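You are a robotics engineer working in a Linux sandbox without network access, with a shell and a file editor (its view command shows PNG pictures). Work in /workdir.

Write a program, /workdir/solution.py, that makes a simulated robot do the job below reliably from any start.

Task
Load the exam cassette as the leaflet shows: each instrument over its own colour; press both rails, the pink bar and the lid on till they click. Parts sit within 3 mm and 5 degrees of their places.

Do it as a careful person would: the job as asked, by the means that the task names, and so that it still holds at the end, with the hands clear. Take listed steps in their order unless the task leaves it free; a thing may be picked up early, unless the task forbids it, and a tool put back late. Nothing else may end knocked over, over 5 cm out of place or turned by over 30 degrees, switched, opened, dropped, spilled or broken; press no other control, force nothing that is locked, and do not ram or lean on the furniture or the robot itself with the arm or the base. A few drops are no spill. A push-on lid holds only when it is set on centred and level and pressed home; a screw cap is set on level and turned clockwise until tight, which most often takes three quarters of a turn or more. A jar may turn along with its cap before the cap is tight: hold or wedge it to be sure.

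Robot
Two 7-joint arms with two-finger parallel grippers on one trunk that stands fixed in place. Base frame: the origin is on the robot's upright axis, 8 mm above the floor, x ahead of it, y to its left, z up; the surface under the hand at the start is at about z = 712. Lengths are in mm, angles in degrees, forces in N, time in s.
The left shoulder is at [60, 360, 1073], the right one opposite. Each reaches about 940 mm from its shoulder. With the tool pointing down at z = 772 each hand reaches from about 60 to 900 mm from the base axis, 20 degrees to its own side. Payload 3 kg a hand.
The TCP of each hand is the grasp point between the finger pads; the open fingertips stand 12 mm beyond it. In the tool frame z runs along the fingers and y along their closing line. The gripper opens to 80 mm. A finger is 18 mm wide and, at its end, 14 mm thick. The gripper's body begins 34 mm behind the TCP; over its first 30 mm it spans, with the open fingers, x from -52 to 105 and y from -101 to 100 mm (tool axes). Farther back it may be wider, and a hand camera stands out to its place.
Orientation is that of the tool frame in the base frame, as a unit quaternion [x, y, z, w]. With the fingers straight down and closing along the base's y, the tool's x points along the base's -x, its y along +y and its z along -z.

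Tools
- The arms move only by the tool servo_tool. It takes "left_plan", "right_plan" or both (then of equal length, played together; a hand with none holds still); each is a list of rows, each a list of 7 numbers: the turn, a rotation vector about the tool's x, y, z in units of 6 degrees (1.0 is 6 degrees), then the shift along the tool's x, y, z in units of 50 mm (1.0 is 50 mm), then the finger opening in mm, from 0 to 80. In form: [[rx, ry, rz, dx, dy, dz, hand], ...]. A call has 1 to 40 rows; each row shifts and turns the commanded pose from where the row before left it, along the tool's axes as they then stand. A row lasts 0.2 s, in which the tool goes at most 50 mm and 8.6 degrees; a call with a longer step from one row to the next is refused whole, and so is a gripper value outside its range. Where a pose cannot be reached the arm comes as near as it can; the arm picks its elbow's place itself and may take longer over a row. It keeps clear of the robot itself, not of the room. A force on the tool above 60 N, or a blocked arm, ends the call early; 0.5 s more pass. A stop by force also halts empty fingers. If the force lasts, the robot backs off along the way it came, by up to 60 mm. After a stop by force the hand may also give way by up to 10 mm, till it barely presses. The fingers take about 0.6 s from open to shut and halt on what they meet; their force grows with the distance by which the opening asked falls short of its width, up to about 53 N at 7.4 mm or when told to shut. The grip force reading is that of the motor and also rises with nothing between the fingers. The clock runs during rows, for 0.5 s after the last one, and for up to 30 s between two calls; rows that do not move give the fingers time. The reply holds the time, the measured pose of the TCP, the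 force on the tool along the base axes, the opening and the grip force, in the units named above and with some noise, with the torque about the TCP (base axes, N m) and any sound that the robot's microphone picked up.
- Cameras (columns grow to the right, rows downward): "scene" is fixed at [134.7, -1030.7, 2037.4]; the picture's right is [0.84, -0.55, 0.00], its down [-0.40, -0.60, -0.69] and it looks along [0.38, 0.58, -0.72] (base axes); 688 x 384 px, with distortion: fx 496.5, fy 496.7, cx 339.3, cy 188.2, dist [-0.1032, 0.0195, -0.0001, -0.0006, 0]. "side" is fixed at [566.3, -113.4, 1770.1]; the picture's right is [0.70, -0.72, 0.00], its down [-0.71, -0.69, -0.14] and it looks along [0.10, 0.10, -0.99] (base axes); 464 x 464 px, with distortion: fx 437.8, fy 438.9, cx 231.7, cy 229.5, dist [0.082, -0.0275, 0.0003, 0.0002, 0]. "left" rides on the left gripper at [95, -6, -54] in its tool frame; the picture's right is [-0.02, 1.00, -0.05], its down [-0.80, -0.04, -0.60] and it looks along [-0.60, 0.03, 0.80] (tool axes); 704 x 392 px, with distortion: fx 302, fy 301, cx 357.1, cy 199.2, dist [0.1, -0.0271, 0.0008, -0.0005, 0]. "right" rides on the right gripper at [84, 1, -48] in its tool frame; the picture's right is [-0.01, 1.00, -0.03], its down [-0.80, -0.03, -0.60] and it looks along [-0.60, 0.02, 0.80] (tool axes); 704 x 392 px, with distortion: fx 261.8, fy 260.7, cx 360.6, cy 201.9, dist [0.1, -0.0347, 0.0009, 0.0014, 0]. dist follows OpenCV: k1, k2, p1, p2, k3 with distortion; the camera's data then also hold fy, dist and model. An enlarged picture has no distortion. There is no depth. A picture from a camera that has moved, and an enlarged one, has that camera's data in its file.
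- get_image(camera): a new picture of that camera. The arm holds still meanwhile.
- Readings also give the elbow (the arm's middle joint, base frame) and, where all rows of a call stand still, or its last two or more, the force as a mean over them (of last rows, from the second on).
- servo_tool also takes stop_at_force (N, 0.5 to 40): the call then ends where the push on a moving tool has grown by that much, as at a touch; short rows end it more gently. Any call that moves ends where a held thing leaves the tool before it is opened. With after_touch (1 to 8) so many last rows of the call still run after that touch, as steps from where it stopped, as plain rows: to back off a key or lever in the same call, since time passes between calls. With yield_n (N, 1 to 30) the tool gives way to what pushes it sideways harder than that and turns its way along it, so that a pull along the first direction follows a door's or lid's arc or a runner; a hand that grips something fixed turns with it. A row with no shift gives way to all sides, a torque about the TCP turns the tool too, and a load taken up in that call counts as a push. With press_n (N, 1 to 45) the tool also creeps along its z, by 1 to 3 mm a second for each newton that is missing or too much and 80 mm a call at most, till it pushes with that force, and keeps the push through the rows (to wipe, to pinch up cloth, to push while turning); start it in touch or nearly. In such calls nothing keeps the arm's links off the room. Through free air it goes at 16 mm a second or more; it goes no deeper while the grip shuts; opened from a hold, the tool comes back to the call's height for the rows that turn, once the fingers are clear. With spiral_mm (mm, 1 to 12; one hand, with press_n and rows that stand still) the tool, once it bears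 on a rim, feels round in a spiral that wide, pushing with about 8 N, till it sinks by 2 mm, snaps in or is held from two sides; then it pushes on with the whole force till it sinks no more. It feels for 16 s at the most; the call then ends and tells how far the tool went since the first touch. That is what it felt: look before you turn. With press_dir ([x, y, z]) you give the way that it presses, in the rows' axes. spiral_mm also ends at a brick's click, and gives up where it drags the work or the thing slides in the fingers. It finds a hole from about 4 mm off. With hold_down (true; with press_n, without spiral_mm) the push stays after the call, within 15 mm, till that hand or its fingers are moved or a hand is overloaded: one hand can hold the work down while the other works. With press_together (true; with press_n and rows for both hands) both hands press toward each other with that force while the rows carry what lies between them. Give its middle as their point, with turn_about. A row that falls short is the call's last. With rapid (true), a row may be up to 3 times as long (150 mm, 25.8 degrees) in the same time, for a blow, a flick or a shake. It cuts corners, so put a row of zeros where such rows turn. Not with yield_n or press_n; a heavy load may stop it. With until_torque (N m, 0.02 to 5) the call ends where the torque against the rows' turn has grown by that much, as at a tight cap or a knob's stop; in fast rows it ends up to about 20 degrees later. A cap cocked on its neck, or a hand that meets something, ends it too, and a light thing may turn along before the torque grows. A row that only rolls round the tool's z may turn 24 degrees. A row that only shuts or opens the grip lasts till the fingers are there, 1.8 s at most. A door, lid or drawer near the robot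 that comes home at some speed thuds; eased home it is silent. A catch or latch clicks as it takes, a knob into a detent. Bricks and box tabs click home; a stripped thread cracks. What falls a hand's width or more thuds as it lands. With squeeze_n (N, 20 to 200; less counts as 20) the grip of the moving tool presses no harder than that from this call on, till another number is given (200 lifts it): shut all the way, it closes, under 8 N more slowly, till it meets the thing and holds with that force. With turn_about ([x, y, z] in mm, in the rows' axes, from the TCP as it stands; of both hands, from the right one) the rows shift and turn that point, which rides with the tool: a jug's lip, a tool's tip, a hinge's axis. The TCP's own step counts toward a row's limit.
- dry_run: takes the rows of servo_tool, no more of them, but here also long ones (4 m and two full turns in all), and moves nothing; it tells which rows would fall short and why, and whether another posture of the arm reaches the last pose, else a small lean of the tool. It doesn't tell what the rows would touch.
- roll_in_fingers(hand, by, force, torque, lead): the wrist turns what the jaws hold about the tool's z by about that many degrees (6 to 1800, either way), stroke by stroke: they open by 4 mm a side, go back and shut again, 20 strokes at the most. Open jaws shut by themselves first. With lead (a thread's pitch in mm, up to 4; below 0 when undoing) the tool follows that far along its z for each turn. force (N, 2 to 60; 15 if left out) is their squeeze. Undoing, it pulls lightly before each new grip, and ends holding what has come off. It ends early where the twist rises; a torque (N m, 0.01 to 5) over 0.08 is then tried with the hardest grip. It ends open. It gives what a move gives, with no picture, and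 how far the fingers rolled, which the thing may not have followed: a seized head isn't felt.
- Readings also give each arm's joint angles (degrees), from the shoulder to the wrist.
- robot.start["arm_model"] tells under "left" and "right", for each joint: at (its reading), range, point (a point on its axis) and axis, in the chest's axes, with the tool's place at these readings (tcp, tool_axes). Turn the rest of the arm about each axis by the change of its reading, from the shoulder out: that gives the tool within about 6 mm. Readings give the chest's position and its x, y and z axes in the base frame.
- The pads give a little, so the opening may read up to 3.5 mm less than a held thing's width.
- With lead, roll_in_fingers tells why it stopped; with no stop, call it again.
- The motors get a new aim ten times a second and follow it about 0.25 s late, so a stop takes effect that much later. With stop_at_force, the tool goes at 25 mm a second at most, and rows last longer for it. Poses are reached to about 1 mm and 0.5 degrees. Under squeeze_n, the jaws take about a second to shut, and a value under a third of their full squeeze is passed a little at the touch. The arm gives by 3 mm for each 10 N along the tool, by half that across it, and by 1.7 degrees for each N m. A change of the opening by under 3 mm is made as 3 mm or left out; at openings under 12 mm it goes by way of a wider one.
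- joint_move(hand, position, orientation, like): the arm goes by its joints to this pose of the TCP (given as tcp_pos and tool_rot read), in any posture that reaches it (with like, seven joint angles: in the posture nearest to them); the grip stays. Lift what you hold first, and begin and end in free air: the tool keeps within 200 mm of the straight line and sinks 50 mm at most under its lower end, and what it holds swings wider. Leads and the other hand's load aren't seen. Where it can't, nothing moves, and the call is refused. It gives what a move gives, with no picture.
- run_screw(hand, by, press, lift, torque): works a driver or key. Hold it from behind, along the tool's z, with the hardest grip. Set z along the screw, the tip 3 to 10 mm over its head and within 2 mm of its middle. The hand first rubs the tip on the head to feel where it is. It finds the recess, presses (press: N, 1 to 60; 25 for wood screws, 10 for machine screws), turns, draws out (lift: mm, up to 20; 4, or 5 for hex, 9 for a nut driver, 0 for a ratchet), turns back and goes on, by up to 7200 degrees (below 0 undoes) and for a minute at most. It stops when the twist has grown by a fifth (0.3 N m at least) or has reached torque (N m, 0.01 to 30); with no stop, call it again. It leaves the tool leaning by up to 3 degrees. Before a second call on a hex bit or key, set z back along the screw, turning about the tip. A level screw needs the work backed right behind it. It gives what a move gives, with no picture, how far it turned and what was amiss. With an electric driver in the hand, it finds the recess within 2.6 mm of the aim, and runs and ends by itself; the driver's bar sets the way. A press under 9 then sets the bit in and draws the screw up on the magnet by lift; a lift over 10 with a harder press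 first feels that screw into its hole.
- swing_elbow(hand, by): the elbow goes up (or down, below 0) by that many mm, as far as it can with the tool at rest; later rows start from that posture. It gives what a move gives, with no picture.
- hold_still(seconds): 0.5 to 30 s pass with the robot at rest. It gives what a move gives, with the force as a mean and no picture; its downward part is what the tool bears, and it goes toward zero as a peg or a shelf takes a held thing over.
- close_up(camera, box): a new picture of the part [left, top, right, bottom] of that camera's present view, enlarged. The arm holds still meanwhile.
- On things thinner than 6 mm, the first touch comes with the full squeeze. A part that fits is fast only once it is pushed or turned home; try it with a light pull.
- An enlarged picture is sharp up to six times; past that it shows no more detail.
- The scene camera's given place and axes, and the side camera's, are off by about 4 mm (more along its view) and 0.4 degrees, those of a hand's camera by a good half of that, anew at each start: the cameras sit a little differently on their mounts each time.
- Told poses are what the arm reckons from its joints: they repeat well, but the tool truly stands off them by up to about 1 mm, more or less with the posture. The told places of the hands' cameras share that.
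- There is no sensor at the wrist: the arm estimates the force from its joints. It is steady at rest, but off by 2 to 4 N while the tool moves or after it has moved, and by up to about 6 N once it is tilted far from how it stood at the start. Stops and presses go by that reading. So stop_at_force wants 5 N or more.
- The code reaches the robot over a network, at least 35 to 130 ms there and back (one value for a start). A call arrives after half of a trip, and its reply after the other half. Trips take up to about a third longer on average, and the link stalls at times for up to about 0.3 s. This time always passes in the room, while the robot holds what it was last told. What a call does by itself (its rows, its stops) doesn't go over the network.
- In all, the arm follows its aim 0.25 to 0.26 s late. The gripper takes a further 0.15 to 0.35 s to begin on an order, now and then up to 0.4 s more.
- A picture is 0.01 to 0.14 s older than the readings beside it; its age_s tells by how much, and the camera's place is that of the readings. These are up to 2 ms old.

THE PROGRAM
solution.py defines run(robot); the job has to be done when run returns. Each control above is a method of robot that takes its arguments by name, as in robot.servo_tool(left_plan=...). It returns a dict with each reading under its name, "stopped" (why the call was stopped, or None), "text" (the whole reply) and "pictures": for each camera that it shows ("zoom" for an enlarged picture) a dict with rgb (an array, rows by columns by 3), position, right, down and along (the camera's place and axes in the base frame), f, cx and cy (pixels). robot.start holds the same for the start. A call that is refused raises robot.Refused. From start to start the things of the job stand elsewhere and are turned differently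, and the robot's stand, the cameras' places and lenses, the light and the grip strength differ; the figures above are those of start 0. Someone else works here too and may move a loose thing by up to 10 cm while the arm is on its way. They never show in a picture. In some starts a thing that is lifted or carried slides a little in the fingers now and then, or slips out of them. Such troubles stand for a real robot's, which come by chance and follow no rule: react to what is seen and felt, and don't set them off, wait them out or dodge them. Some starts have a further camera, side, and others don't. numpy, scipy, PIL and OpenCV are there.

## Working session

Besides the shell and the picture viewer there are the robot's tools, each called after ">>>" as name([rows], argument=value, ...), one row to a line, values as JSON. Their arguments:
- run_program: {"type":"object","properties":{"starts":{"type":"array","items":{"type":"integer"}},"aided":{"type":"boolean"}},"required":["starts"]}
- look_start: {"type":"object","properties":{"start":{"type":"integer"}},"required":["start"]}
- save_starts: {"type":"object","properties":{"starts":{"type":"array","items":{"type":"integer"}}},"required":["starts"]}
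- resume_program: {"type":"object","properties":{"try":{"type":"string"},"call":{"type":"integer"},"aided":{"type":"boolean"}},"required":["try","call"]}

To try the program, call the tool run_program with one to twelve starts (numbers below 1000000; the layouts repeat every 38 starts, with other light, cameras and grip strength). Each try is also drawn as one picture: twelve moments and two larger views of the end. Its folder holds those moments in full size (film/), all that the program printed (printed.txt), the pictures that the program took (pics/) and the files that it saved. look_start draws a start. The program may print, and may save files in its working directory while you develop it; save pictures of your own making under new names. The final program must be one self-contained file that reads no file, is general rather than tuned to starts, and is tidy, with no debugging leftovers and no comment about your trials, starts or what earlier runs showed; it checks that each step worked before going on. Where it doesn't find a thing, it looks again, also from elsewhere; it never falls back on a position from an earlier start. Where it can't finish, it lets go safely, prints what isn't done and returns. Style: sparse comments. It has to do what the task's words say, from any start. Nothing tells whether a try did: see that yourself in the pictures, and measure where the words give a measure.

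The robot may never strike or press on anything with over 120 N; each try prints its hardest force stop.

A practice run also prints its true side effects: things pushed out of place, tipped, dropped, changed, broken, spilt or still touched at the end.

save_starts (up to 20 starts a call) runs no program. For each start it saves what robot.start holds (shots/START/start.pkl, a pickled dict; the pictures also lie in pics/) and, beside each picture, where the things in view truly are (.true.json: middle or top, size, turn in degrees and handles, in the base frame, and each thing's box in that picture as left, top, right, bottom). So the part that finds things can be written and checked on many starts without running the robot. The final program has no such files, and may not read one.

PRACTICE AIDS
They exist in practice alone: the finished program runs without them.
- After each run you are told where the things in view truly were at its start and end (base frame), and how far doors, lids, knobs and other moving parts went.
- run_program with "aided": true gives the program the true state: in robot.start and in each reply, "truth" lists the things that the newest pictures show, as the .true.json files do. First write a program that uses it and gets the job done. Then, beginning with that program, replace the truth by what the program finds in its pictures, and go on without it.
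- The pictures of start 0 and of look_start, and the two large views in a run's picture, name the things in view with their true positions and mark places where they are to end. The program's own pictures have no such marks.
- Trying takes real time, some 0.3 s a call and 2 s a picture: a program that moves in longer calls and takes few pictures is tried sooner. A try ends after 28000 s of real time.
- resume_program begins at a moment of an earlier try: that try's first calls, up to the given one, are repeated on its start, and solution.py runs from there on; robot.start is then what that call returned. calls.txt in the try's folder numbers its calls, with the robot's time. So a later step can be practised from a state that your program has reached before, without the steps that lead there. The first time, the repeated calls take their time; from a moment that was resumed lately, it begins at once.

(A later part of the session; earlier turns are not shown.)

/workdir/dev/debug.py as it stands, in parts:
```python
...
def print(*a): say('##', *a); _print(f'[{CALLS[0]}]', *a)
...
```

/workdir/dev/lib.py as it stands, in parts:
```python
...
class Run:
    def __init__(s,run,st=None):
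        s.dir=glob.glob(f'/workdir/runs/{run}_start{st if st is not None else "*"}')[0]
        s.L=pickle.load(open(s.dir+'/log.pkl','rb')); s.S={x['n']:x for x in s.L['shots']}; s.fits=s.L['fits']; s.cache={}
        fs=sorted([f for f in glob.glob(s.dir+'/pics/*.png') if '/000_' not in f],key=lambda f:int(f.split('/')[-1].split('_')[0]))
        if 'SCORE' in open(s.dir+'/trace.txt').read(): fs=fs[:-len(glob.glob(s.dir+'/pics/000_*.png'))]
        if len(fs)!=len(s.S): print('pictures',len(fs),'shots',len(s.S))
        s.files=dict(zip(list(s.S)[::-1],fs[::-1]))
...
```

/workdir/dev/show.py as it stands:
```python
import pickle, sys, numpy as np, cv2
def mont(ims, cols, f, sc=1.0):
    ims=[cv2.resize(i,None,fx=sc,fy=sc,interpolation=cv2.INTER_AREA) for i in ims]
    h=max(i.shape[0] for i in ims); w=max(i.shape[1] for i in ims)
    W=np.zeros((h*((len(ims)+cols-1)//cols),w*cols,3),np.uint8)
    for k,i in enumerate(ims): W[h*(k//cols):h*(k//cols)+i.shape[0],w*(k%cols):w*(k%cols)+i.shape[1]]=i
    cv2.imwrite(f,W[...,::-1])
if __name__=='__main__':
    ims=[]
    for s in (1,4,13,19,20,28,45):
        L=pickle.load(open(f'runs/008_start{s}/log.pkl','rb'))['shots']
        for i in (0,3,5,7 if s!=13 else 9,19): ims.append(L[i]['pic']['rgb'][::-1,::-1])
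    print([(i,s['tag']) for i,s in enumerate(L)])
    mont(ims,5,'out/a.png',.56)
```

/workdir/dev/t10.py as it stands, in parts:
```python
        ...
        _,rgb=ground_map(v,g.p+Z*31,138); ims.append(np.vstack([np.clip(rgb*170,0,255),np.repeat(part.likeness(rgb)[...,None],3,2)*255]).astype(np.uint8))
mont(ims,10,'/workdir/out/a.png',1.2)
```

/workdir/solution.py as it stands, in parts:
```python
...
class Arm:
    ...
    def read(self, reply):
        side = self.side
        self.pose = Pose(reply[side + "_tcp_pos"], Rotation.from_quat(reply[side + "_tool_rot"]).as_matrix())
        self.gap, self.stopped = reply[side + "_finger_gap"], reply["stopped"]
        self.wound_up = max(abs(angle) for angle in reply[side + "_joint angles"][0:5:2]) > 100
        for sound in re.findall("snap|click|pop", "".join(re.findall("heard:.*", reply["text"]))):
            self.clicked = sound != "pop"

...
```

>>> run_program(starts=[1030,1031,1032,1033,1034,1035,1036,1037,1038,1039,1040,1041])

```text
start 1030: the program ran to its end; ended at 656 s after 421 calls; force stops 0; side effects: none; picture: runs/050_start1030/film.png
truly, at the start (base frame, mm): mouth mirror middle [794.0, 116.0, 735.0], turned -98.0 degrees; sickle explorer middle [797.0, 209.0, 735.0], turned -98.0 degrees; pocket gauge middle [775.0, 56.0, 735.0], turned -98.0 degrees; gum curette middle [806.0, 270.0, 735.0], turned -99.0 degrees; spoon excavator middle [793.0, 179.0, 735.0], turned -98.0 degrees; amalgam packer middle [779.0, 87.0, 735.0], turned -98.0 degrees; liner applicator middle [802.0, 240.0, 735.0], turned 82.0 degrees; composite paddle middle [788.0, 148.0, 735.0], turned -98.0 degrees; notched rail middle [573.0, -306.0, 732.0], turned 86.0 degrees; notched rail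 middle [533.0, -297.0, 724.0], turned 83.0 degrees; hold-down bar middle [612.0, -54.0, 728.0], turned -98.0 degrees; slotted cassette lid middle [759.0, -345.0, 736.0], turned -98.0 degrees; exam cassette middle [767.0, -91.0, 741.0], turned -98.0 degrees; cassette set-up board middle [744.0, -88.0, 728.0], turned -98.0 degrees
truly, at the end (base frame, mm): mouth mirror middle [790.0, -15.0, 739.0], turned -98.0 degrees; sickle explorer middle [777.0, -36.0, 739.0], turned -98.0 degrees; pocket gauge middle [773.0, -58.0, 739.0], turned -99.0 degrees; gum curette middle [770.0, -80.0, 739.0], turned -98.0 degrees; spoon excavator middle [767.0, -102.0, 739.0], turned -98.0 degrees; amalgam packer middle [762.0, -124.0, 739.0], turned -99.0 degrees; liner applicator middle [759.0, -147.0, 739.0], turned 82.0 degrees; composite paddle middle [757.0, -169.0, 739.0], turned -98.0 degrees; notched rail middle [807.0, -97.0, 736.0], turned 82.0 degrees; notched rail middle [728.0, -85.0, 736.0], turned 82.0 degrees; hold-down bar middle [767.0, -91.0, 751.0], turned -98.0 degrees; slotted cassette lid middle [767.0, -91.0, 765.0], turned -98.0 degrees
The cassette is loaded and closed.

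start 1031: the program ran to its end; ended at 919 s after 550 calls; force stops 0; side effects: none; picture: runs/050_start1031/film.png
truly, at the start (base frame, mm): mouth mirror middle [798.0, 132.0, 741.0], turned -86.0 degrees; sickle explorer middle [777.0, 293.0, 741.0], turned 94.0 degrees; pocket gauge middle [792.0, 67.0, 741.0], turned -86.0 degrees; gum curette middle [782.0, 228.0, 741.0], turned 94.0 degrees; spoon excavator middle [784.0, 196.0, 741.0], turned -86.0 degrees; amalgam packer middle [790.0, 99.0, 741.0], turned -86.0 degrees; liner applicator middle [779.0, 261.0, 741.0], turned 94.0 degrees; composite paddle middle [786.0, 164.0, 741.0], turned -86.0 degrees; notched rail middle [653.0, -418.0, 733.0], turned -102.0 degrees; notched rail middle [723.0, -357.0, 737.0], turned -86.0 degrees; hold-down bar middle [633.0, -85.0, 733.0], turned -97.0 degrees; slotted cassette lid middle [862.0, -348.0, 741.0], turned -86.0 degrees; cassette set-up board middle [792.0, -87.0, 733.0], turned -86.0 degrees; exam cassette middle [816.0, -85.0, 746.0], turned -86.0 degrees
truly, at the end (base frame, mm): mouth mirror middle [822.0, -2.0, 745.0], turned 94.0 degrees; sickle explorer middle [812.0, -27.0, 745.0], turned 94.0 degrees; pocket gauge middle [813.0, -50.0, 745.0], turned -87.0 degrees; gum curette middle [816.0, -73.0, 745.0], turned 94.0 degrees; spoon excavator middle [816.0, -96.0, 745.0], turned -86.0 degrees; amalgam packer middle [819.0, -120.0, 745.0], turned -86.0 degrees; liner applicator middle [819.0, -144.0, 745.0], turned 93.0 degrees; composite paddle middle [821.0, -167.0, 745.0], turned -87.0 degrees; notched rail middle [775.0, -88.0, 741.0], turned -86.0 degrees; notched rail middle [858.0, -82.0, 741.0],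 turned -86.0 degrees; hold-down bar middle [816.0, -85.0, 757.0], turned -86.0 degrees; slotted cassette lid middle [816.0, -85.0, 772.0], turned 94.0 degrees
The cassette is loaded and closed.

start 1032: the program ran to its end; ended at 902 s after 548 calls; force stops 0; side effects: none; picture: runs/050_start1032/film.png
truly, at the start (base frame, mm): mouth mirror middle [783.0, 188.0, 741.0], turned -80.0 degrees; sickle explorer middle [756.0, 277.0, 741.0], turned -80.0 degrees; pocket gauge middle [784.0, 125.0, 741.0], turned -80.0 degrees; gum curette middle [751.0, 308.0, 741.0], turned 100.0 degrees; spoon excavator middle [762.0, 247.0, 741.0], turned -80.0 degrees; amalgam packer middle [779.0, 155.0, 741.0], turned -80.0 degrees; liner applicator middle [745.0, 338.0, 741.0], turned 100.0 degrees; composite paddle middle [767.0, 216.0, 741.0], turned -80.0 degrees; notched rail middle [709.0, -291.0, 737.0], turned 105.0 degrees; notched rail middle [766.0, -286.0, 737.0], turned -80.0 degrees; hold-down bar middle [679.0, -86.0, 733.0], turned 103.0 degrees; slotted cassette lid middle [897.0, -262.0, 741.0], turned -80.0 degrees; exam cassette middle [824.0, -17.0, 746.0], turned -80.0 degrees; cassette set-up board middle [801.0, -22.0, 733.0], turned -80.0 degrees
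truly, at the end (base frame, mm): mouth mirror middle [819.0, 62.0, 745.0], turned -80.0 degrees; sickle explorer middle [812.0, 38.0, 745.0], turned -80.0 degrees; pocket gauge middle [817.0, 16.0, 745.0], turned -80.0 degrees; gum curette middle [820.0, -6.0, 745.0], turned 100.0 degrees; spoon excavator middle [825.0, -29.0, 745.0], turned -80.0 degrees; amalgam packer middle [829.0, -51.0, 745.0], turned -80.0 degrees; liner applicator middle [833.0, -73.0, 745.0], turned 100.0 degrees; composite paddle middle [836.0, -95.0, 745.0], turned -80.0 degrees; notched rail middle [783.0, -25.0, 741.0], turned 100.0 degrees; notched rail middle [862.0, -10.0, 741.0], turned -80.0 degrees; hold-down bar middle [822.0, -17.0, 756.0], turned 100.0 degrees; slotted cassette lid middle [822.0, -17.0, 771.0], turned -80.0 degrees
Trying again: the pink bar is no longer where it was.
The cassette is loaded and closed.

start 1033: the program ran to its end; ended at 782 s after 500 calls; force stops 0; side effects: none; picture: runs/050_start1033/film.png
truly, at the start (base frame, mm): mouth mirror middle [791.0, 315.0, 732.0], turned -88.0 degrees; sickle explorer middle [776.0, 444.0, 732.0], turned 92.0 degrees; pocket gauge middle [782.0, 250.0, 732.0], turned -88.0 degrees; gum curette middle [777.0, 412.0, 732.0], turned -88.0 degrees; spoon excavator middle [778.0, 379.0, 732.0], turned -88.0 degrees; amalgam packer middle [781.0, 282.0, 732.0], turned -88.0 degrees; liner applicator middle [775.0, 476.0, 732.0], turned -88.0 degrees; composite paddle middle [779.0, 347.0, 732.0], turned -88.0 degrees; notched rail middle [653.0, -174.0, 728.0], turned 92.0 degrees; notched rail middle [700.0, -172.0, 728.0], turned -88.0 degrees; hold-down bar middle [658.0,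 80.0, 724.0], turned 86.0 degrees; slotted cassette lid middle [840.0, -168.0, 733.0], turned -88.0 degrees
truly, at the end (base frame, mm): mouth mirror middle [808.0, 175.0, 736.0], turned -88.0 degrees; sickle explorer middle [797.0, 151.0, 736.0], turned 92.0 degrees; pocket gauge middle [798.0, 128.0, 736.0], turned -88.0 degrees; gum curette middle [799.0, 104.0, 736.0], turned -88.0 degrees; spoon excavator middle [799.0, 81.0, 736.0], turned -89.0 degrees; amalgam packer middle [800.0, 57.0, 736.0], turned -89.0 degrees; liner applicator middle [800.0, 34.0, 736.0], turned -89.0 degrees; composite paddle middle [801.0, 10.0, 736.0], turned -88.0 degrees; notched rail middle [758.0, 92.0, 732.0], turned 91.0 degrees; notched rail middle [841.0, 94.0, 732.0], turned -88.0 degrees; hold-down bar middle [800.0, 93.0, 748.0], turned 91.0 degrees; slotted cassette lid middle [800.0, 93.0, 763.0], turned -89.0 degrees
The cassette is loaded and closed.

start 1034: the program ran to its end; ended at 861 s after 485 calls; force stops 0; side effects: none; picture: runs/050_start1034/film.png
truly, at the start (base frame, mm): mouth mirror middle [779.0, 159.0, 744.0], turned -83.0 degrees; sickle explorer middle [756.0, 251.0, 744.0], turned -83.0 degrees; pocket gauge middle [776.0, 95.0, 744.0], turned -83.0 degrees; gum curette middle [748.0, 313.0, 744.0], turned 97.0 degrees; spoon excavator middle [760.0, 220.0, 744.0], turned -83.0 degrees; amalgam packer middle [772.0, 127.0, 744.0], turned -83.0 degrees; liner applicator middle [752.0, 282.0, 744.0], turned 97.0 degrees; composite paddle middle [764.0, 189.0, 744.0], turned -83.0 degrees; notched rail middle [647.0, -351.0, 729.0], turned -86.0 degrees; notched rail middle [737.0, -319.0, 740.0], turned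 -83.0 degrees; hold-down bar middle [653.0, -54.0, 736.0], turned 89.0 degrees; slotted cassette lid middle [871.0, -302.0, 744.0], turned -83.0 degrees; cassette set-up board middle [786.0, -54.0, 736.0], turned -83.0 degrees; exam cassette middle [810.0, -50.0, 749.0], turned -83.0 degrees
truly, at the end (base frame, mm): mouth mirror middle [809.0, 31.0, 747.0], turned -82.0 degrees; sickle explorer middle [802.0, 7.0, 747.0], turned -83.0 degrees; pocket gauge middle [804.0, -16.0, 747.0], turned -83.0 degrees; gum curette middle [807.0, -38.0, 747.0], turned 97.0 degrees; spoon excavator middle [810.0, -61.0, 747.0], turned -82.0 degrees; amalgam packer middle [813.0, -84.0, 747.0], turned -83.0 degrees; liner applicator middle [815.0, -107.0, 747.0], turned 97.0 degrees; composite paddle middle [818.0, -129.0, 747.0], turned -83.0 degrees; notched rail middle [768.0, -55.0, 744.0], turned -83.0 degrees; notched rail middle [849.0, -45.0, 744.0], turned -83.0 degrees; hold-down bar middle [808.0, -50.0, 759.0], turned 97.0 degrees; slotted cassette lid middle [808.0, -50.0, 774.0], turned 97.0 degrees
The cassette is loaded and closed.

start 1035: the program ran to its end; ended at 693 s after 438 calls; force stops 0; side effects: none; picture: runs/050_start1035/film.png
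truly, at the start (base frame, mm): mouth mirror middle [822.0, 137.0, 732.0], turned -102.0 degrees; sickle explorer middle [838.0, 264.0, 732.0], turned 78.0 degrees; pocket gauge middle [799.0, 77.0, 732.0], turned -102.0 degrees; gum curette middle [831.0, 233.0, 732.0], turned 78.0 degrees; spoon excavator middle [825.0, 202.0, 732.0], turned -102.0 degrees; amalgam packer middle [805.0, 108.0, 732.0], turned -102.0 degrees; liner applicator middle [844.0, 295.0, 732.0], turned 78.0 degrees; composite paddle middle [818.0, 170.0, 732.0], turned -102.0 degrees; notched rail middle [577.0, -299.0, 728.0], turned 76.0 degrees; notched rail middle [622.0, -308.0, 728.0], turned -102.0 degrees; hold-down bar middle [648.0, -35.0, 725.0], turned 75.0 degrees; slotted cassette lid middle [757.0, -337.0, 733.0], turned -102.0 degrees; cassette set-up board middle [758.0, -70.0, 725.0], turned -102.0 degrees; exam cassette middle [782.0, -75.0, 738.0], turned -102.0 degrees
truly, at the end (base frame, mm): mouth mirror middle [809.0, 1.0, 736.0], turned -102.0 degrees; sickle explorer middle [794.0, -19.0, 736.0], turned 78.0 degrees; pocket gauge middle [789.0, -43.0, 736.0], turned -102.0 degrees; gum curette middle [785.0, -66.0, 736.0], turned 78.0 degrees; spoon excavator middle [779.0, -88.0, 736.0], turned -102.0 degrees; amalgam packer middle [775.0, -111.0, 736.0], turned -102.0 degrees; liner applicator middle [769.0, -133.0, 736.0], turned 78.0 degrees; composite paddle middle [766.0, -156.0, 736.0], turned -102.0 degrees; notched rail middle [741.0, -68.0, 732.0], turned 78.0 degrees; notched rail middle [822.0, -85.0, 732.0], turned -102.0 degrees; hold-down bar middle [782.0, -77.0, 748.0], turned 78.0 degrees; slotted cassette lid middle [782.0, -77.0, 763.0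], turned 78.0 degrees
The cassette is loaded and closed.

start 1036: the program ran to its end; ended at 784 s after 475 calls; force stops 0; side effects: none; picture: runs/050_start1036/film.png
truly, at the start (base frame, mm): mouth mirror middle [809.0, 179.0, 743.0], turned -89.0 degrees; sickle explorer middle [797.0, 272.0, 743.0], turned -89.0 degrees; pocket gauge middle [800.0, 116.0, 743.0], turned -89.0 degrees; gum curette middle [795.0, 335.0, 743.0], turned 91.0 degrees; spoon excavator middle [797.0, 241.0, 743.0], turned -89.0 degrees; amalgam packer middle [800.0, 147.0, 743.0], turned -89.0 degrees; liner applicator middle [796.0, 304.0, 743.0], turned 91.0 degrees; composite paddle middle [798.0, 210.0, 743.0], turned -89.0 degrees; notched rail middle [663.0, -330.0, 735.0], turned 99.0 degrees; notched rail middle [718.0, -291.0, 739.0], turned -89.0 degrees; hold-down bar middle [654.0, -32.0, 735.0], turned 94.0 degrees; slotted cassette lid middle [853.0, -287.0, 743.0], turned -89.0 degrees; exam cassette middle [818.0, -32.0, 748.0], turned -89.0 degrees; cassette set-up board middle [795.0, -33.0, 735.0], turned -89.0 degrees
truly, at the end (base frame, mm): mouth mirror middle [823.0, 48.0, 746.0], turned -89.0 degrees; sickle explorer middle [813.0, 26.0, 746.0], turned -89.0 degrees; pocket gauge middle [814.0, 3.0, 746.0], turned -89.0 degrees; gum curette middle [815.0, -20.0, 746.0], turned 91.0 degrees; spoon excavator middle [815.0, -43.0, 746.0], turned -89.0 degrees; amalgam packer middle [815.0, -65.0, 746.0], turned -89.0 degrees; liner applicator middle [816.0, -88.0, 746.0], turned 92.0 degrees; composite paddle middle [817.0, -111.0, 746.0], turned -89.0 degrees; notched rail middle [775.0, -32.0, 743.0], turned 91.0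 degrees; notched rail middle [855.0, -31.0, 743.0], turned -89.0 degrees; hold-down bar middle [815.0, -32.0, 758.0], turned 91.0 degrees; slotted cassette lid middle [815.0, -32.0, 773.0], turned 91.0 degrees
The cassette is loaded and closed.

start 1037: the program ran to its end; ended at 805 s after 489 calls; force stops 0; side effects: none; picture: runs/050_start1037/film.png
truly, at the start (base frame, mm): mouth mirror middle [777.0, 207.0, 741.0], turned -92.0 degrees; sickle explorer middle [770.0, 300.0, 741.0], turned -92.0 degrees; pocket gauge middle [764.0, 145.0, 741.0], turned -92.0 degrees; gum curette middle [771.0, 331.0, 741.0], turned -92.0 degrees; spoon excavator middle [769.0, 269.0, 741.0], turned -92.0 degrees; amalgam packer middle [765.0, 176.0, 741.0], turned -92.0 degrees; liner applicator middle [772.0, 361.0, 741.0], turned -92.0 degrees; composite paddle middle [767.0, 238.0, 741.0], turned -92.0 degrees; notched rail middle [615.0, -249.0, 737.0], turned 88.0 degrees; notched rail middle [660.0, -250.0, 737.0], turned -92.0 degrees; hold-down bar middle [551.0, 34.0, 726.0], turned -91.0 degrees; slotted cassette lid middle [793.0, -255.0, 741.0], turned -92.0 degrees; exam cassette middle [773.0, -1.0, 746.0], turned -92.0 degrees; cassette set-up board middle [750.0, -1.0, 733.0], turned -92.0 degrees
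truly, at the end (base frame, mm): mouth mirror middle [787.0, 77.0, 744.0], turned -92.0 degrees; sickle explorer middle [776.0, 55.0, 744.0], turned -92.0 degrees; pocket gauge middle [776.0, 33.0, 744.0], turned -92.0 degrees; gum curette middle [775.0, 10.0, 744.0], turned -92.0 degrees; spoon excavator middle [775.0, -13.0, 744.0], turned -92.0 degrees; amalgam packer middle [773.0, -35.0, 744.0], turned -92.0 degrees; liner applicator middle [772.0, -57.0, 744.0], turned -92.0 degrees; composite paddle middle [771.0, -79.0, 744.0], turned -92.0 degrees; notched rail middle [735.0, 0.0, 741.0], turned 88.0 degrees; notched rail middle [814.0, -2.0, 741.0], turned -92.0 degrees; hold-down bar middle [774.0, -1.0, 756.0], turned -92.0 degrees; slotted cassette lid middle [774.0, -1.0, 770.0], turned -92.0 degrees
The cassette is loaded and closed.

start 1038: the program ran to its end; ended at 789 s after 480 calls; force stops 0; side effects: none; picture: runs/050_start1038/film.png
truly, at the start (base frame, mm): mouth mirror middle [792.0, 94.0, 747.0], turned -90.0 degrees; sickle explorer middle [782.0, 224.0, 747.0], turned -90.0 degrees; pocket gauge middle [781.0, 29.0, 747.0], turned -90.0 degrees; gum curette middle [782.0, 257.0, 747.0], turned 90.0 degrees; spoon excavator middle [782.0, 159.0, 747.0], turned -90.0 degrees; amalgam packer middle [781.0, 62.0, 747.0], turned -90.0 degrees; liner applicator middle [782.0, 192.0, 747.0], turned -90.0 degrees; composite paddle middle [782.0, 127.0, 747.0], turned -90.0 degrees; notched rail middle [631.0, -396.0, 743.0], turned 89.0 degrees; notched rail middle [683.0, -391.0, 743.0], turned -90.0 degrees; hold-down bar middle [626.0, 13.0, 739.0], turned -104.0 degrees; slotted cassette lid middle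 [823.0, -391.0, 748.0], turned -90.0 degrees; cassette set-up board middle [770.0, -125.0, 739.0], turned -90.0 degrees; exam cassette middle [795.0, -125.0, 753.0], turned -90.0 degrees
truly, at the end (base frame, mm): mouth mirror middle [807.0, -42.0, 751.0], turned -90.0 degrees; sickle explorer middle [796.0, -65.0, 751.0], turned -91.0 degrees; pocket gauge middle [796.0, -89.0, 751.0], turned -91.0 degrees; gum curette middle [794.0, -113.0, 751.0], turned 89.0 degrees; spoon excavator middle [796.0, -136.0, 751.0], turned -90.0 degrees; amalgam packer middle [795.0, -160.0, 751.0], turned -91.0 degrees; liner applicator middle [795.0, -184.0, 751.0], turned -90.0 degrees; composite paddle middle [794.0, -207.0, 751.0], turned -91.0 degrees; notched rail middle [837.0, -125.0, 747.0], turned 90.0 degrees; notched rail middle [753.0, -124.0, 747.0], turned -90.0 degrees; hold-down bar middle [795.0, -124.0, 763.0], turned -91.0 degrees; slotted cassette lid middle [795.0, -124.0, 778.0], turned -90.0 degrees
Trying again: the lid is no longer where it was.
The cassette is loaded and closed.

start 1039: the program ran to its end; ended at 1082 s after 661 calls; force stops 0; side effects: none; picture: runs/050_start1039/film.png
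truly, at the start (base frame, mm): mouth mirror middle [784.0, 157.0, 742.0], turned -81.0 degrees; sickle explorer middle [760.0, 246.0, 742.0], turned -81.0 degrees; pocket gauge middle [784.0, 95.0, 742.0], turned -81.0 degrees; gum curette middle [755.0, 276.0, 742.0], turned 99.0 degrees; spoon excavator middle [765.0, 216.0, 742.0], turned -81.0 degrees; amalgam packer middle [779.0, 125.0, 742.0], turned -81.0 degrees; liner applicator middle [751.0, 307.0, 742.0], turned 99.0 degrees; composite paddle middle [769.0, 186.0, 742.0], turned -81.0 degrees; notched rail middle [712.0, -318.0, 738.0], turned -81.0 degrees; notched rail middle [680.0, -373.0, 727.0], turned -82.0 degrees; hold-down bar middle [674.0, -75.0, 734.0], turned 103.0 degrees; slotted cassette lid middle [886.0, -290.0, 742.0], turned -81.0 degrees; cassette set-up board middle [797.0, -50.0, 734.0], turned -81.0 degrees; exam cassette middle [820.0, -47.0, 747.0], turned -81.0 degrees
truly, at the end (base frame, mm): mouth mirror middle [818.0, 30.0, 745.0], turned -81.0 degrees; sickle explorer middle [811.0, 6.0, 745.0], turned -81.0 degrees; pocket gauge middle [814.0, -16.0, 745.0], turned -81.0 degrees; gum curette middle [817.0, -38.0, 745.0], turned 99.0 degrees; spoon excavator middle [822.0, -60.0, 745.0], turned -81.0 degrees; amalgam packer middle [824.0, -82.0, 745.0], turned -81.0 degrees; liner applicator middle [827.0, -104.0, 745.0], turned 99.0 degrees; composite paddle middle [831.0, -126.0, 745.0], turned 99.0 degrees; notched rail middle [858.0, -43.0, 742.0], turned -81.0 degrees; notched rail middle [780.0, -55.0, 742.0], turned -81.0 degrees; hold-down bar middle [819.0, -49.0, 757.0], turned 99.0 degrees; slotted cassette lid middle [819.0, -49.0, 771.0], turned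 99.0 degrees
Trying again: the pink bar slipped out.
The cassette is loaded and closed.

start 1040: the program ran to its end; ended at 904 s after 535 calls; force stops 0; side effects: none; picture: runs/050_start1040/film.png
truly, at the start (base frame, mm): mouth mirror middle [789.0, 225.0, 749.0], turned -81.0 degrees; sickle explorer middle [764.0, 317.0, 749.0], turned -81.0 degrees; pocket gauge middle [788.0, 161.0, 749.0], turned -81.0 degrees; gum curette middle [755.0, 379.0, 749.0], turned 99.0 degrees; spoon excavator middle [769.0, 286.0, 749.0], turned -81.0 degrees; amalgam packer middle [784.0, 192.0, 749.0], turned -81.0 degrees; liner applicator middle [760.0, 348.0, 749.0], turned 99.0 degrees; composite paddle middle [774.0, 254.0, 749.0], turned -81.0 degrees; notched rail middle [706.0, -259.0, 746.0], turned -79.0 degrees; notched rail middle [759.0, -255.0, 746.0], turned -81.0 degrees; hold-down bar middle [640.0, 54.0, 742.0], turned 88.0 degrees; slotted cassette lid middle [893.0, -234.0, 750.0], turned -81.0 degrees; cassette set-up board middle [802.0, 12.0, 742.0], turned -81.0 degrees; exam cassette middle [825.0, 16.0, 755.0], turned -81.0 degrees
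truly, at the end (base frame, mm): mouth mirror middle [822.0, 95.0, 753.0], turned -81.0 degrees; sickle explorer middle [815.0, 71.0, 753.0], turned -82.0 degrees; pocket gauge middle [819.0, 48.0, 753.0], turned -81.0 degrees; gum curette middle [823.0, 26.0, 753.0], turned 99.0 degrees; spoon excavator middle [826.0, 3.0, 753.0], turned -81.0 degrees; amalgam packer middle [829.0, -19.0, 753.0], turned -82.0 degrees; liner applicator middle [833.0, -42.0, 753.0], turned 99.0 degrees; composite paddle middle [836.0, -65.0, 753.0], turned -81.0 degrees; notched rail middle [864.0, 20.0, 750.0], turned -81.0 degrees; notched rail middle [783.0, 8.0, 750.0], turned -81.0 degrees; hold-down bar middle [824.0, 14.0, 765.0], turned 99.0 degrees; slotted cassette lid middle [824.0, 14.0, 780.0], turned -81.0 degrees
The cassette is loaded and closed.

start 1041: the program ran to its end; ended at 723 s after 446 calls; force stops 0; side effects: none; picture: runs/050_start1041/film.png
truly, at the start (base frame, mm): mouth mirror middle [759.0, 240.0, 742.0], turned -80.0 degrees; sickle explorer middle [733.0, 330.0, 742.0], turned -80.0 degrees; pocket gauge middle [760.0, 177.0, 742.0], turned -80.0 degrees; gum curette middle [727.0, 361.0, 742.0], turned 100.0 degrees; spoon excavator middle [738.0, 300.0, 742.0], turned -80.0 degrees; amalgam packer middle [755.0, 208.0, 742.0], turned -80.0 degrees; liner applicator middle [721.0, 391.0, 742.0], turned 100.0 degrees; composite paddle middle [744.0, 269.0, 742.0], turned -80.0 degrees; notched rail middle [695.0, -260.0, 739.0], turned 96.0 degrees; notched rail middle [674.0, -328.0, 733.0], turned -86.0 degrees; hold-down bar middle [656.0, 28.0, 735.0], turned 104.0 degrees; slotted cassette lid middle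 [874.0, -211.0, 743.0], turned -80.0 degrees; cassette set-up board middle [778.0, 30.0, 735.0], turned -80.0 degrees; exam cassette middle [801.0, 34.0, 748.0], turned -80.0 degrees
truly, at the end (base frame, mm): mouth mirror middle [792.0, 113.0, 746.0], turned -79.0 degrees; sickle explorer middle [787.0, 89.0, 746.0], turned -79.0 degrees; pocket gauge middle [791.0, 67.0, 746.0], turned -79.0 degrees; gum curette middle [796.0, 45.0, 746.0], turned 101.0 degrees; spoon excavator middle [800.0, 22.0, 746.0], turned -80.0 degrees; amalgam packer middle [803.0, 0.0, 746.0], turned -79.0 degrees; liner applicator middle [808.0, -22.0, 746.0], turned 100.0 degrees; composite paddle middle [813.0, -44.0, 746.0], turned -80.0 degrees; notched rail middle [759.0, 26.0, 742.0], turned 101.0 degrees; notched rail middle [837.0, 41.0, 742.0], turned -79.0 degrees; hold-down bar middle [798.0, 33.0, 758.0], turned 101.0 degrees; slotted cassette lid middle [798.0, 33.0, 772.0], turned -79.0 degrees
The cassette is loaded and closed.
```

```bash
cd /workdir/dev; export OMP_NUM_THREADS=1; md5sum ../solution.py; cat > fin.py <<'E'
import numpy as np,sys
# rows: start; 8 instruments, 2 rails, bar, lid as x y; then z of instrument, rail, bar, lid
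for l in sys.stdin:
    v=np.array(l.split(),float); P=v[1:25].reshape(12,2)@[1,1j]; z=v[25:]
    best=None
    for s in (1,-1):
        M=np.array([*((np.arange(8)-3.5)*24),42.5j*s,-42.5j*s,0,0]); M[0]+=10.9j
        c=P[8:].mean(); a=np.vdot(M,P-c)/np.vdot(M,M); e=abs(P-c-a*M)
        if best is None or e.max()<best[0].max(): best=e,abs(a)
    e,k=best; print(int(v[0]),'worst xy',e.max().round(1),'part',e.argmax(),'height errors',(z-z[1]-k*(np.array([17.4,13.5,29.5,45])-13.5)).round(1)[[0,2,3]])
E
python3 fin.py <<'E'
1030 790 -15 777 -36 773 -58 770 -80 767 -102 762 -124 759 -147 757 -169 807 -97 728 -85 767 -91 767 -91 739 736 751 765
1031 822 -2 812 -27 813 -50 816 -73 816 -96 819 -120 819 -144 821 -167 775 -88 858 -82 816 -85 816 -85 745 741 757 772
1032 819 62 812 38 817 16 820 -6 825 -29 829 -51 833 -73 836 -95 783 -25 862 -10 822 -17 822 -17 745 741 756 771
1033 808 175 797 151 798 128 799 104 799 81 800 57 800 34 801 10 758 92 841 94 800 93 800 93 736 732 748 763
1034 809 31 802 7 804 -16 807 -38 810 -61 813 -84 815 -107 818 -129 768 -55 849 -45 808 -50 808 -50 747 744 759 774
1035 809 1 794 -19 789 -43 785 -66 779 -88 775 -111 769 -133 766 -156 741 -68 822 -85 782 -77 782 -77 736 732 748 763
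1036 823 48 813 26 814 3 815 -20 815 -43 815 -65 816 -88 817 -111 775 -32 855 -31 815 -32 815 -32 746 743 758 773
1037 787 77 776 55 776 33 775 10 775 -13 773 -35 772 -57 771 -79 735 0 814 -2 774 -1 774 -1 744 741 756 770
1038 807 -42 796 -65 796 -89 794 -113 796 -136 795 -160 795 -184 794 -207 837 -125 753 -124 795 -124 795 -124 751 747 763 778
1039 818 30 811 6 814 -16 817 -38 822 -60 824 -82 827 -104 831 -126 858 -43 780 -55 819 -49 819 -49 745 742 757 771
1040 822 95 815 71 819 48 823 26 826 3 829 -19 833 -42 836 -65 864 20 783 8 824 14 824 14 753 750 765 780
1041 792 113 787 89 791 67 796 45 800 22 803 0 808 -22 813 -44 759 26 837 41 798 33 798 33 746 742 758 772
E
tail -75 ../runs/050_start1031/calls.txt | head -14 | cut -c1-200; grep -ci "click\|snap" ../runs/050_*/calls.txt | tr '\n' ' '
```

```text
0512d9c8c48bd8640d8d81fbc01ef64a  ../solution.py
1030 worst xy 1.7 part 7 height errors [-0.7  0.  -0.5]
1031 worst xy 1.2 part 4 height errors [0.2 0.3 0.2]
1032 worst xy 1.0 part 4 height errors [ 0.3 -0.1  0.4]
1033 worst xy 1.5 part 1 height errors [0.2 0.3 0.2]
1034 worst xy 0.7 part 1 height errors [-0.7 -0.3 -0.1]
1035 worst xy 1.1 part 7 height errors [0.2 0.5 0.5]
1036 worst xy 1.2 part 1 height errors [-0.7 -0.1  0.2]
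1037 worst xy 1.4 part 4 height errors [-0.6  0.1 -0.4]
1038 worst xy 1.3 part 3 height errors [ 0.2  0.2 -0.1]
1039 worst xy 1.3 part 4 height errors [-0.6  0.1 -0.3]
1040 worst xy 1.2 part 3 height errors [-0.7 -0.3 -0.1]
1041 worst xy 1.5 part 5 height errors [0.3 0.9 0.4]
476 774.5 s close_up
477 774.6 s close_up
478 774.7 s close_up
479 774.8 s close_up
480 779.8 s servo_tool
481 780.6 s joint_move
482 785.6 s servo_tool
483 785.7 s get_image
484 788.0 s servo_tool
485 788.0 s get_image
486 791.1 s servo_tool
487 791.2 s get_image
488 792.7 s servo_tool
489 794.3 s servo_tool
../runs/050_start1030/calls.txt:0 ../runs/050_start1031/calls.txt:0 ../runs/050_start1032/calls.txt:0 ../runs/050_start1033/calls.txt:0 ../runs/050_start1034/calls.txt:0 ../runs/050_start1035/calls.txt:0 ../runs/050_start1036/calls.txt:0 ../runs/050_start1037/calls.txt:0 ../runs/050_start1038/calls.txt:0 ../runs/050_start1039/calls.txt:0 ../runs/050_start1040/calls.txt:0 ../runs/050_start1041/calls.txt:0 
```

View /workdir/runs/050_start1031/film.png

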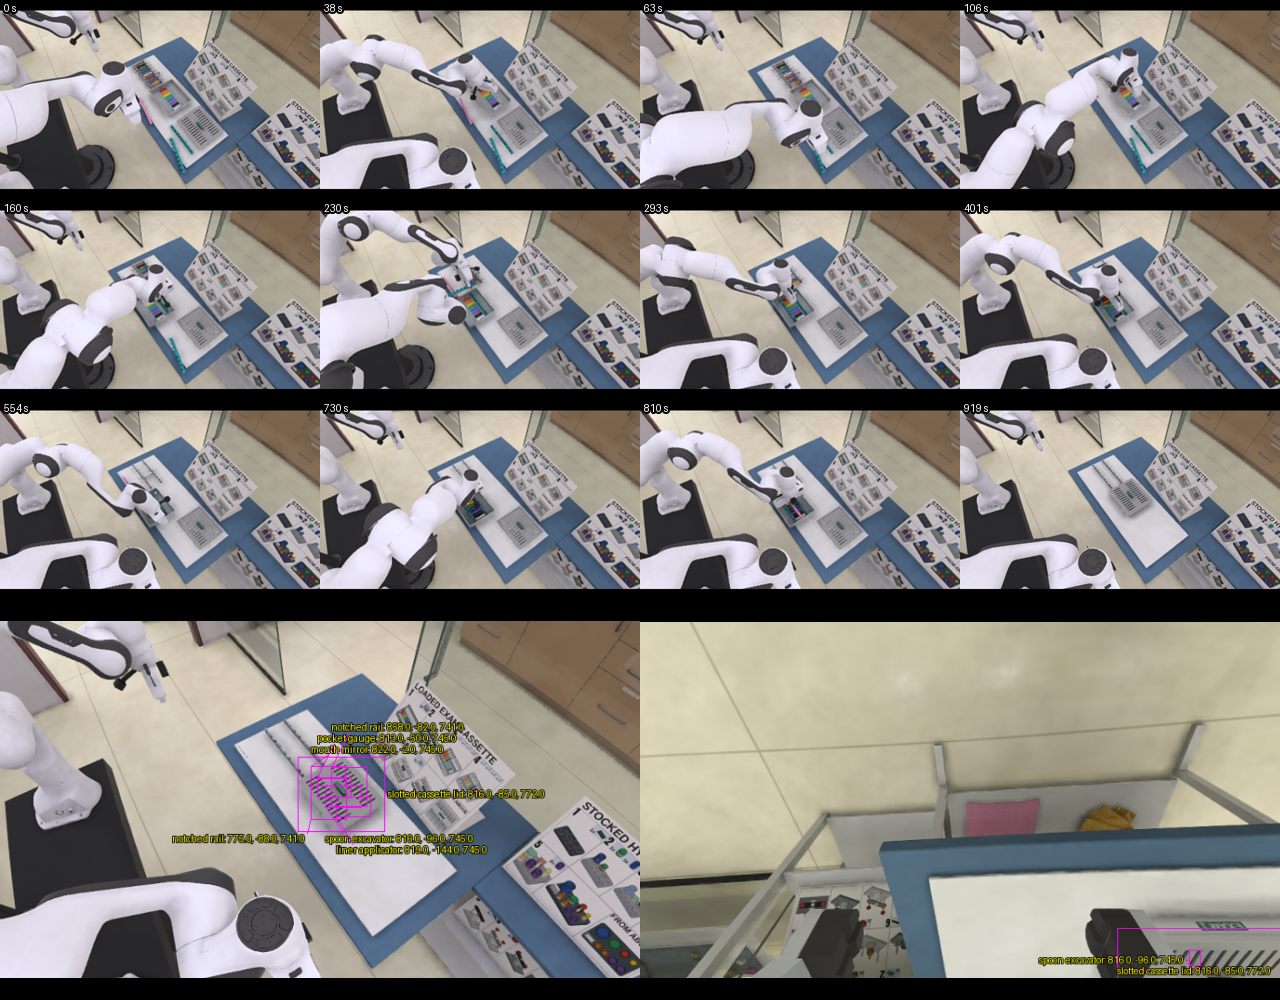

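```bash
cd /workdir/dev; export OMP_NUM_THREADS=1; cat > fin2.py <<'E'
from lib import *
ims=[]; Zs=[]
for d in sorted(glob.glob(f'../runs/{sys.argv[1]}_*')):
    fs=sorted(glob.glob(d+'/pics/*.png'),key=lambda f:int(f.split('/')[-1].split('_')[0]))
    z=[i for i,f in enumerate(fs) if 'zoom' in f]
    plain=[f for f in fs[:z[-1]] if 'zoom' not in f]
    im=np.array(Image.open(plain[-3]).convert('RGB'))[10:330,60:600].copy(); cv2.putText(im,d[-4:],(5,20),0,.7,(255,0,0),2); ims.append(im)
    Zs.append(np.vstack([cv2.resize(np.array(Image.open(fs[z[i]]).convert('RGB')),(130,130)) for i in (-8,-4)]))
mont(ims,4,'/workdir/out/a.png',.8); mont(Zs,12,'/workdir/out/b.png',1)
E
python3 fin2.py 050
```

```text
(no output)
```

View /workdir/out/a.png

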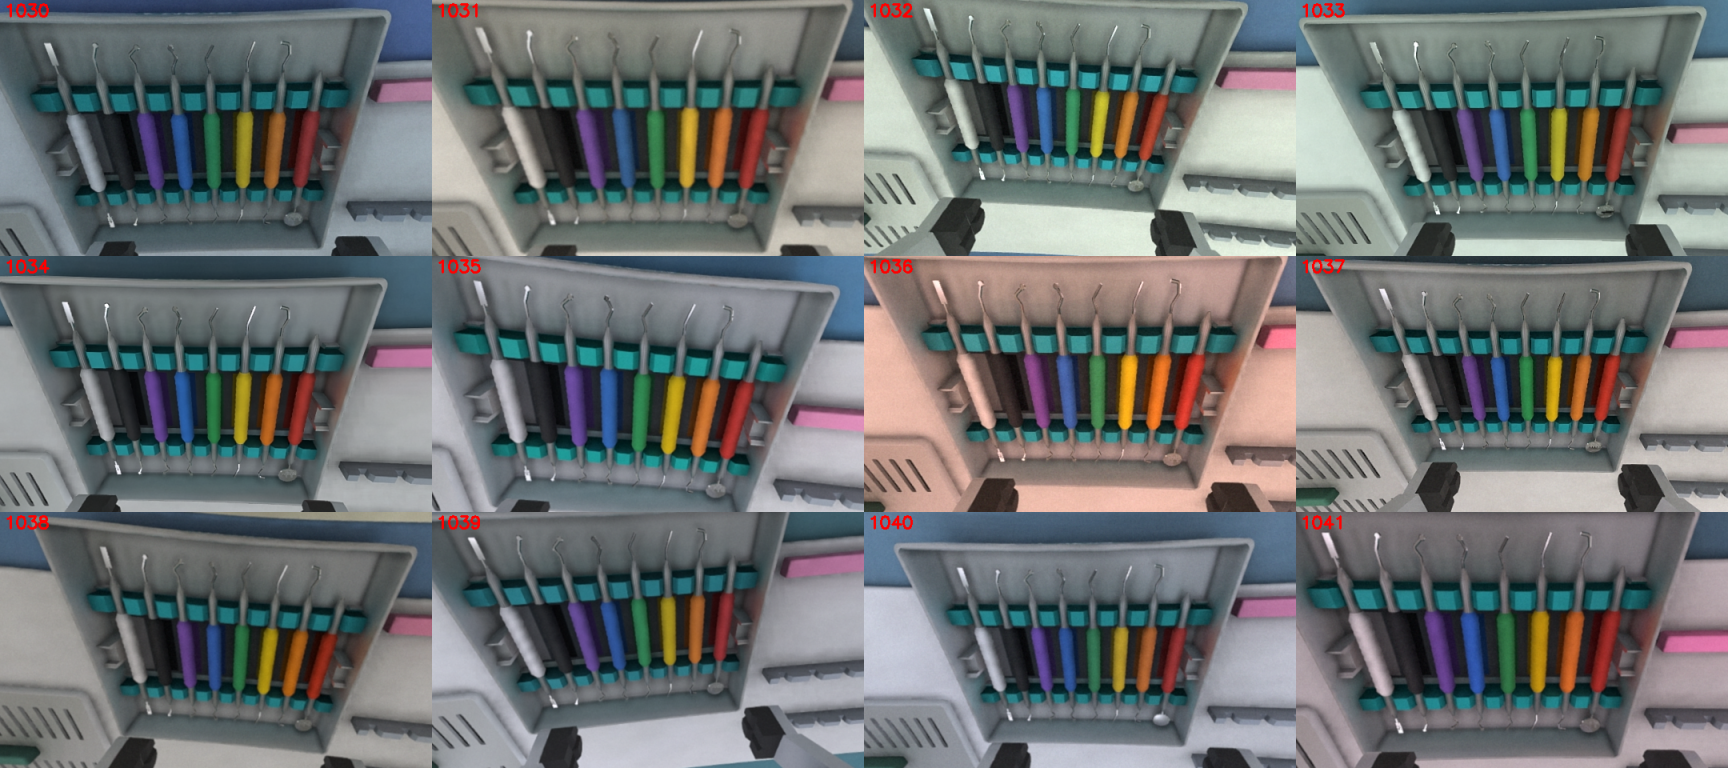

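View /workdir/out/b.png

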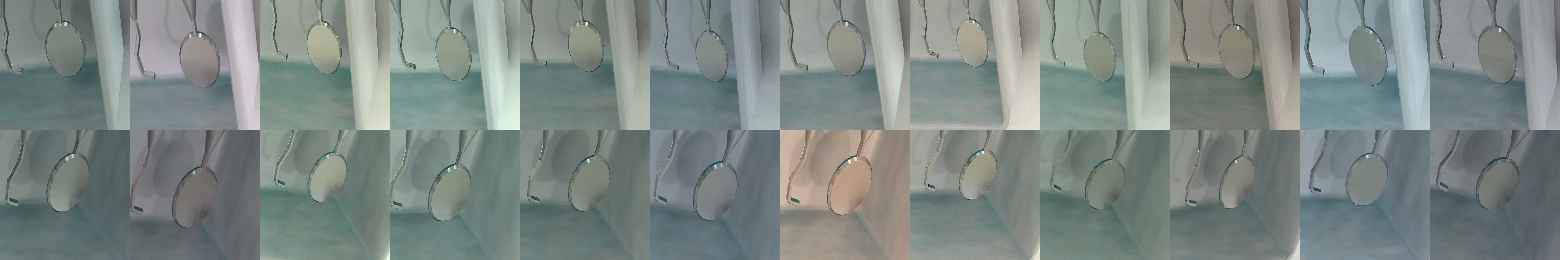

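```bash
cd /workdir && md5sum solution.py && wc -l solution.py && python3 -c "import ast;ast.parse(open('solution.py').read());print('parses')" && echo '--- file access / aid / debug leftovers:' && (grep -nE "open\(|imread|imwrite|pickle|np\.load|np\.save|truth|DEBUG|debug" solution.py || echo none) && echo '--- imports:' && grep -nE "^(import|from) " solution.py && echo '--- comments:' && grep -nE "#" solution.py
```

```text
0512d9c8c48bd8640d8d81fbc01ef64a  solution.py
1647 solution.py
parses
--- file access / aid / debug leftovers:
none
--- imports:
2:import contextlib
3:import itertools
4:import re
6:import cv2
7:import numpy as np
8:from scipy.optimize import linear_sum_assignment
9:from scipy.spatial.transform import Rotation
--- comments:
14:# ---------------------------------------------------------------- geometry
119:# ---------------------------------------------------------------- cameras
200:# ---------------------------------------------------------------- arms
367:# ---------------------------------------------------------------- fitting shapes to pictures
509:# ---------------------------------------------------------------- the kit (mm at scale 1)
842:# ---------------------------------------------------------------- searching pictures
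924:# ---------------------------------------------------------------- knowing where things are
1182:# ---------------------------------------------------------------- the job
```

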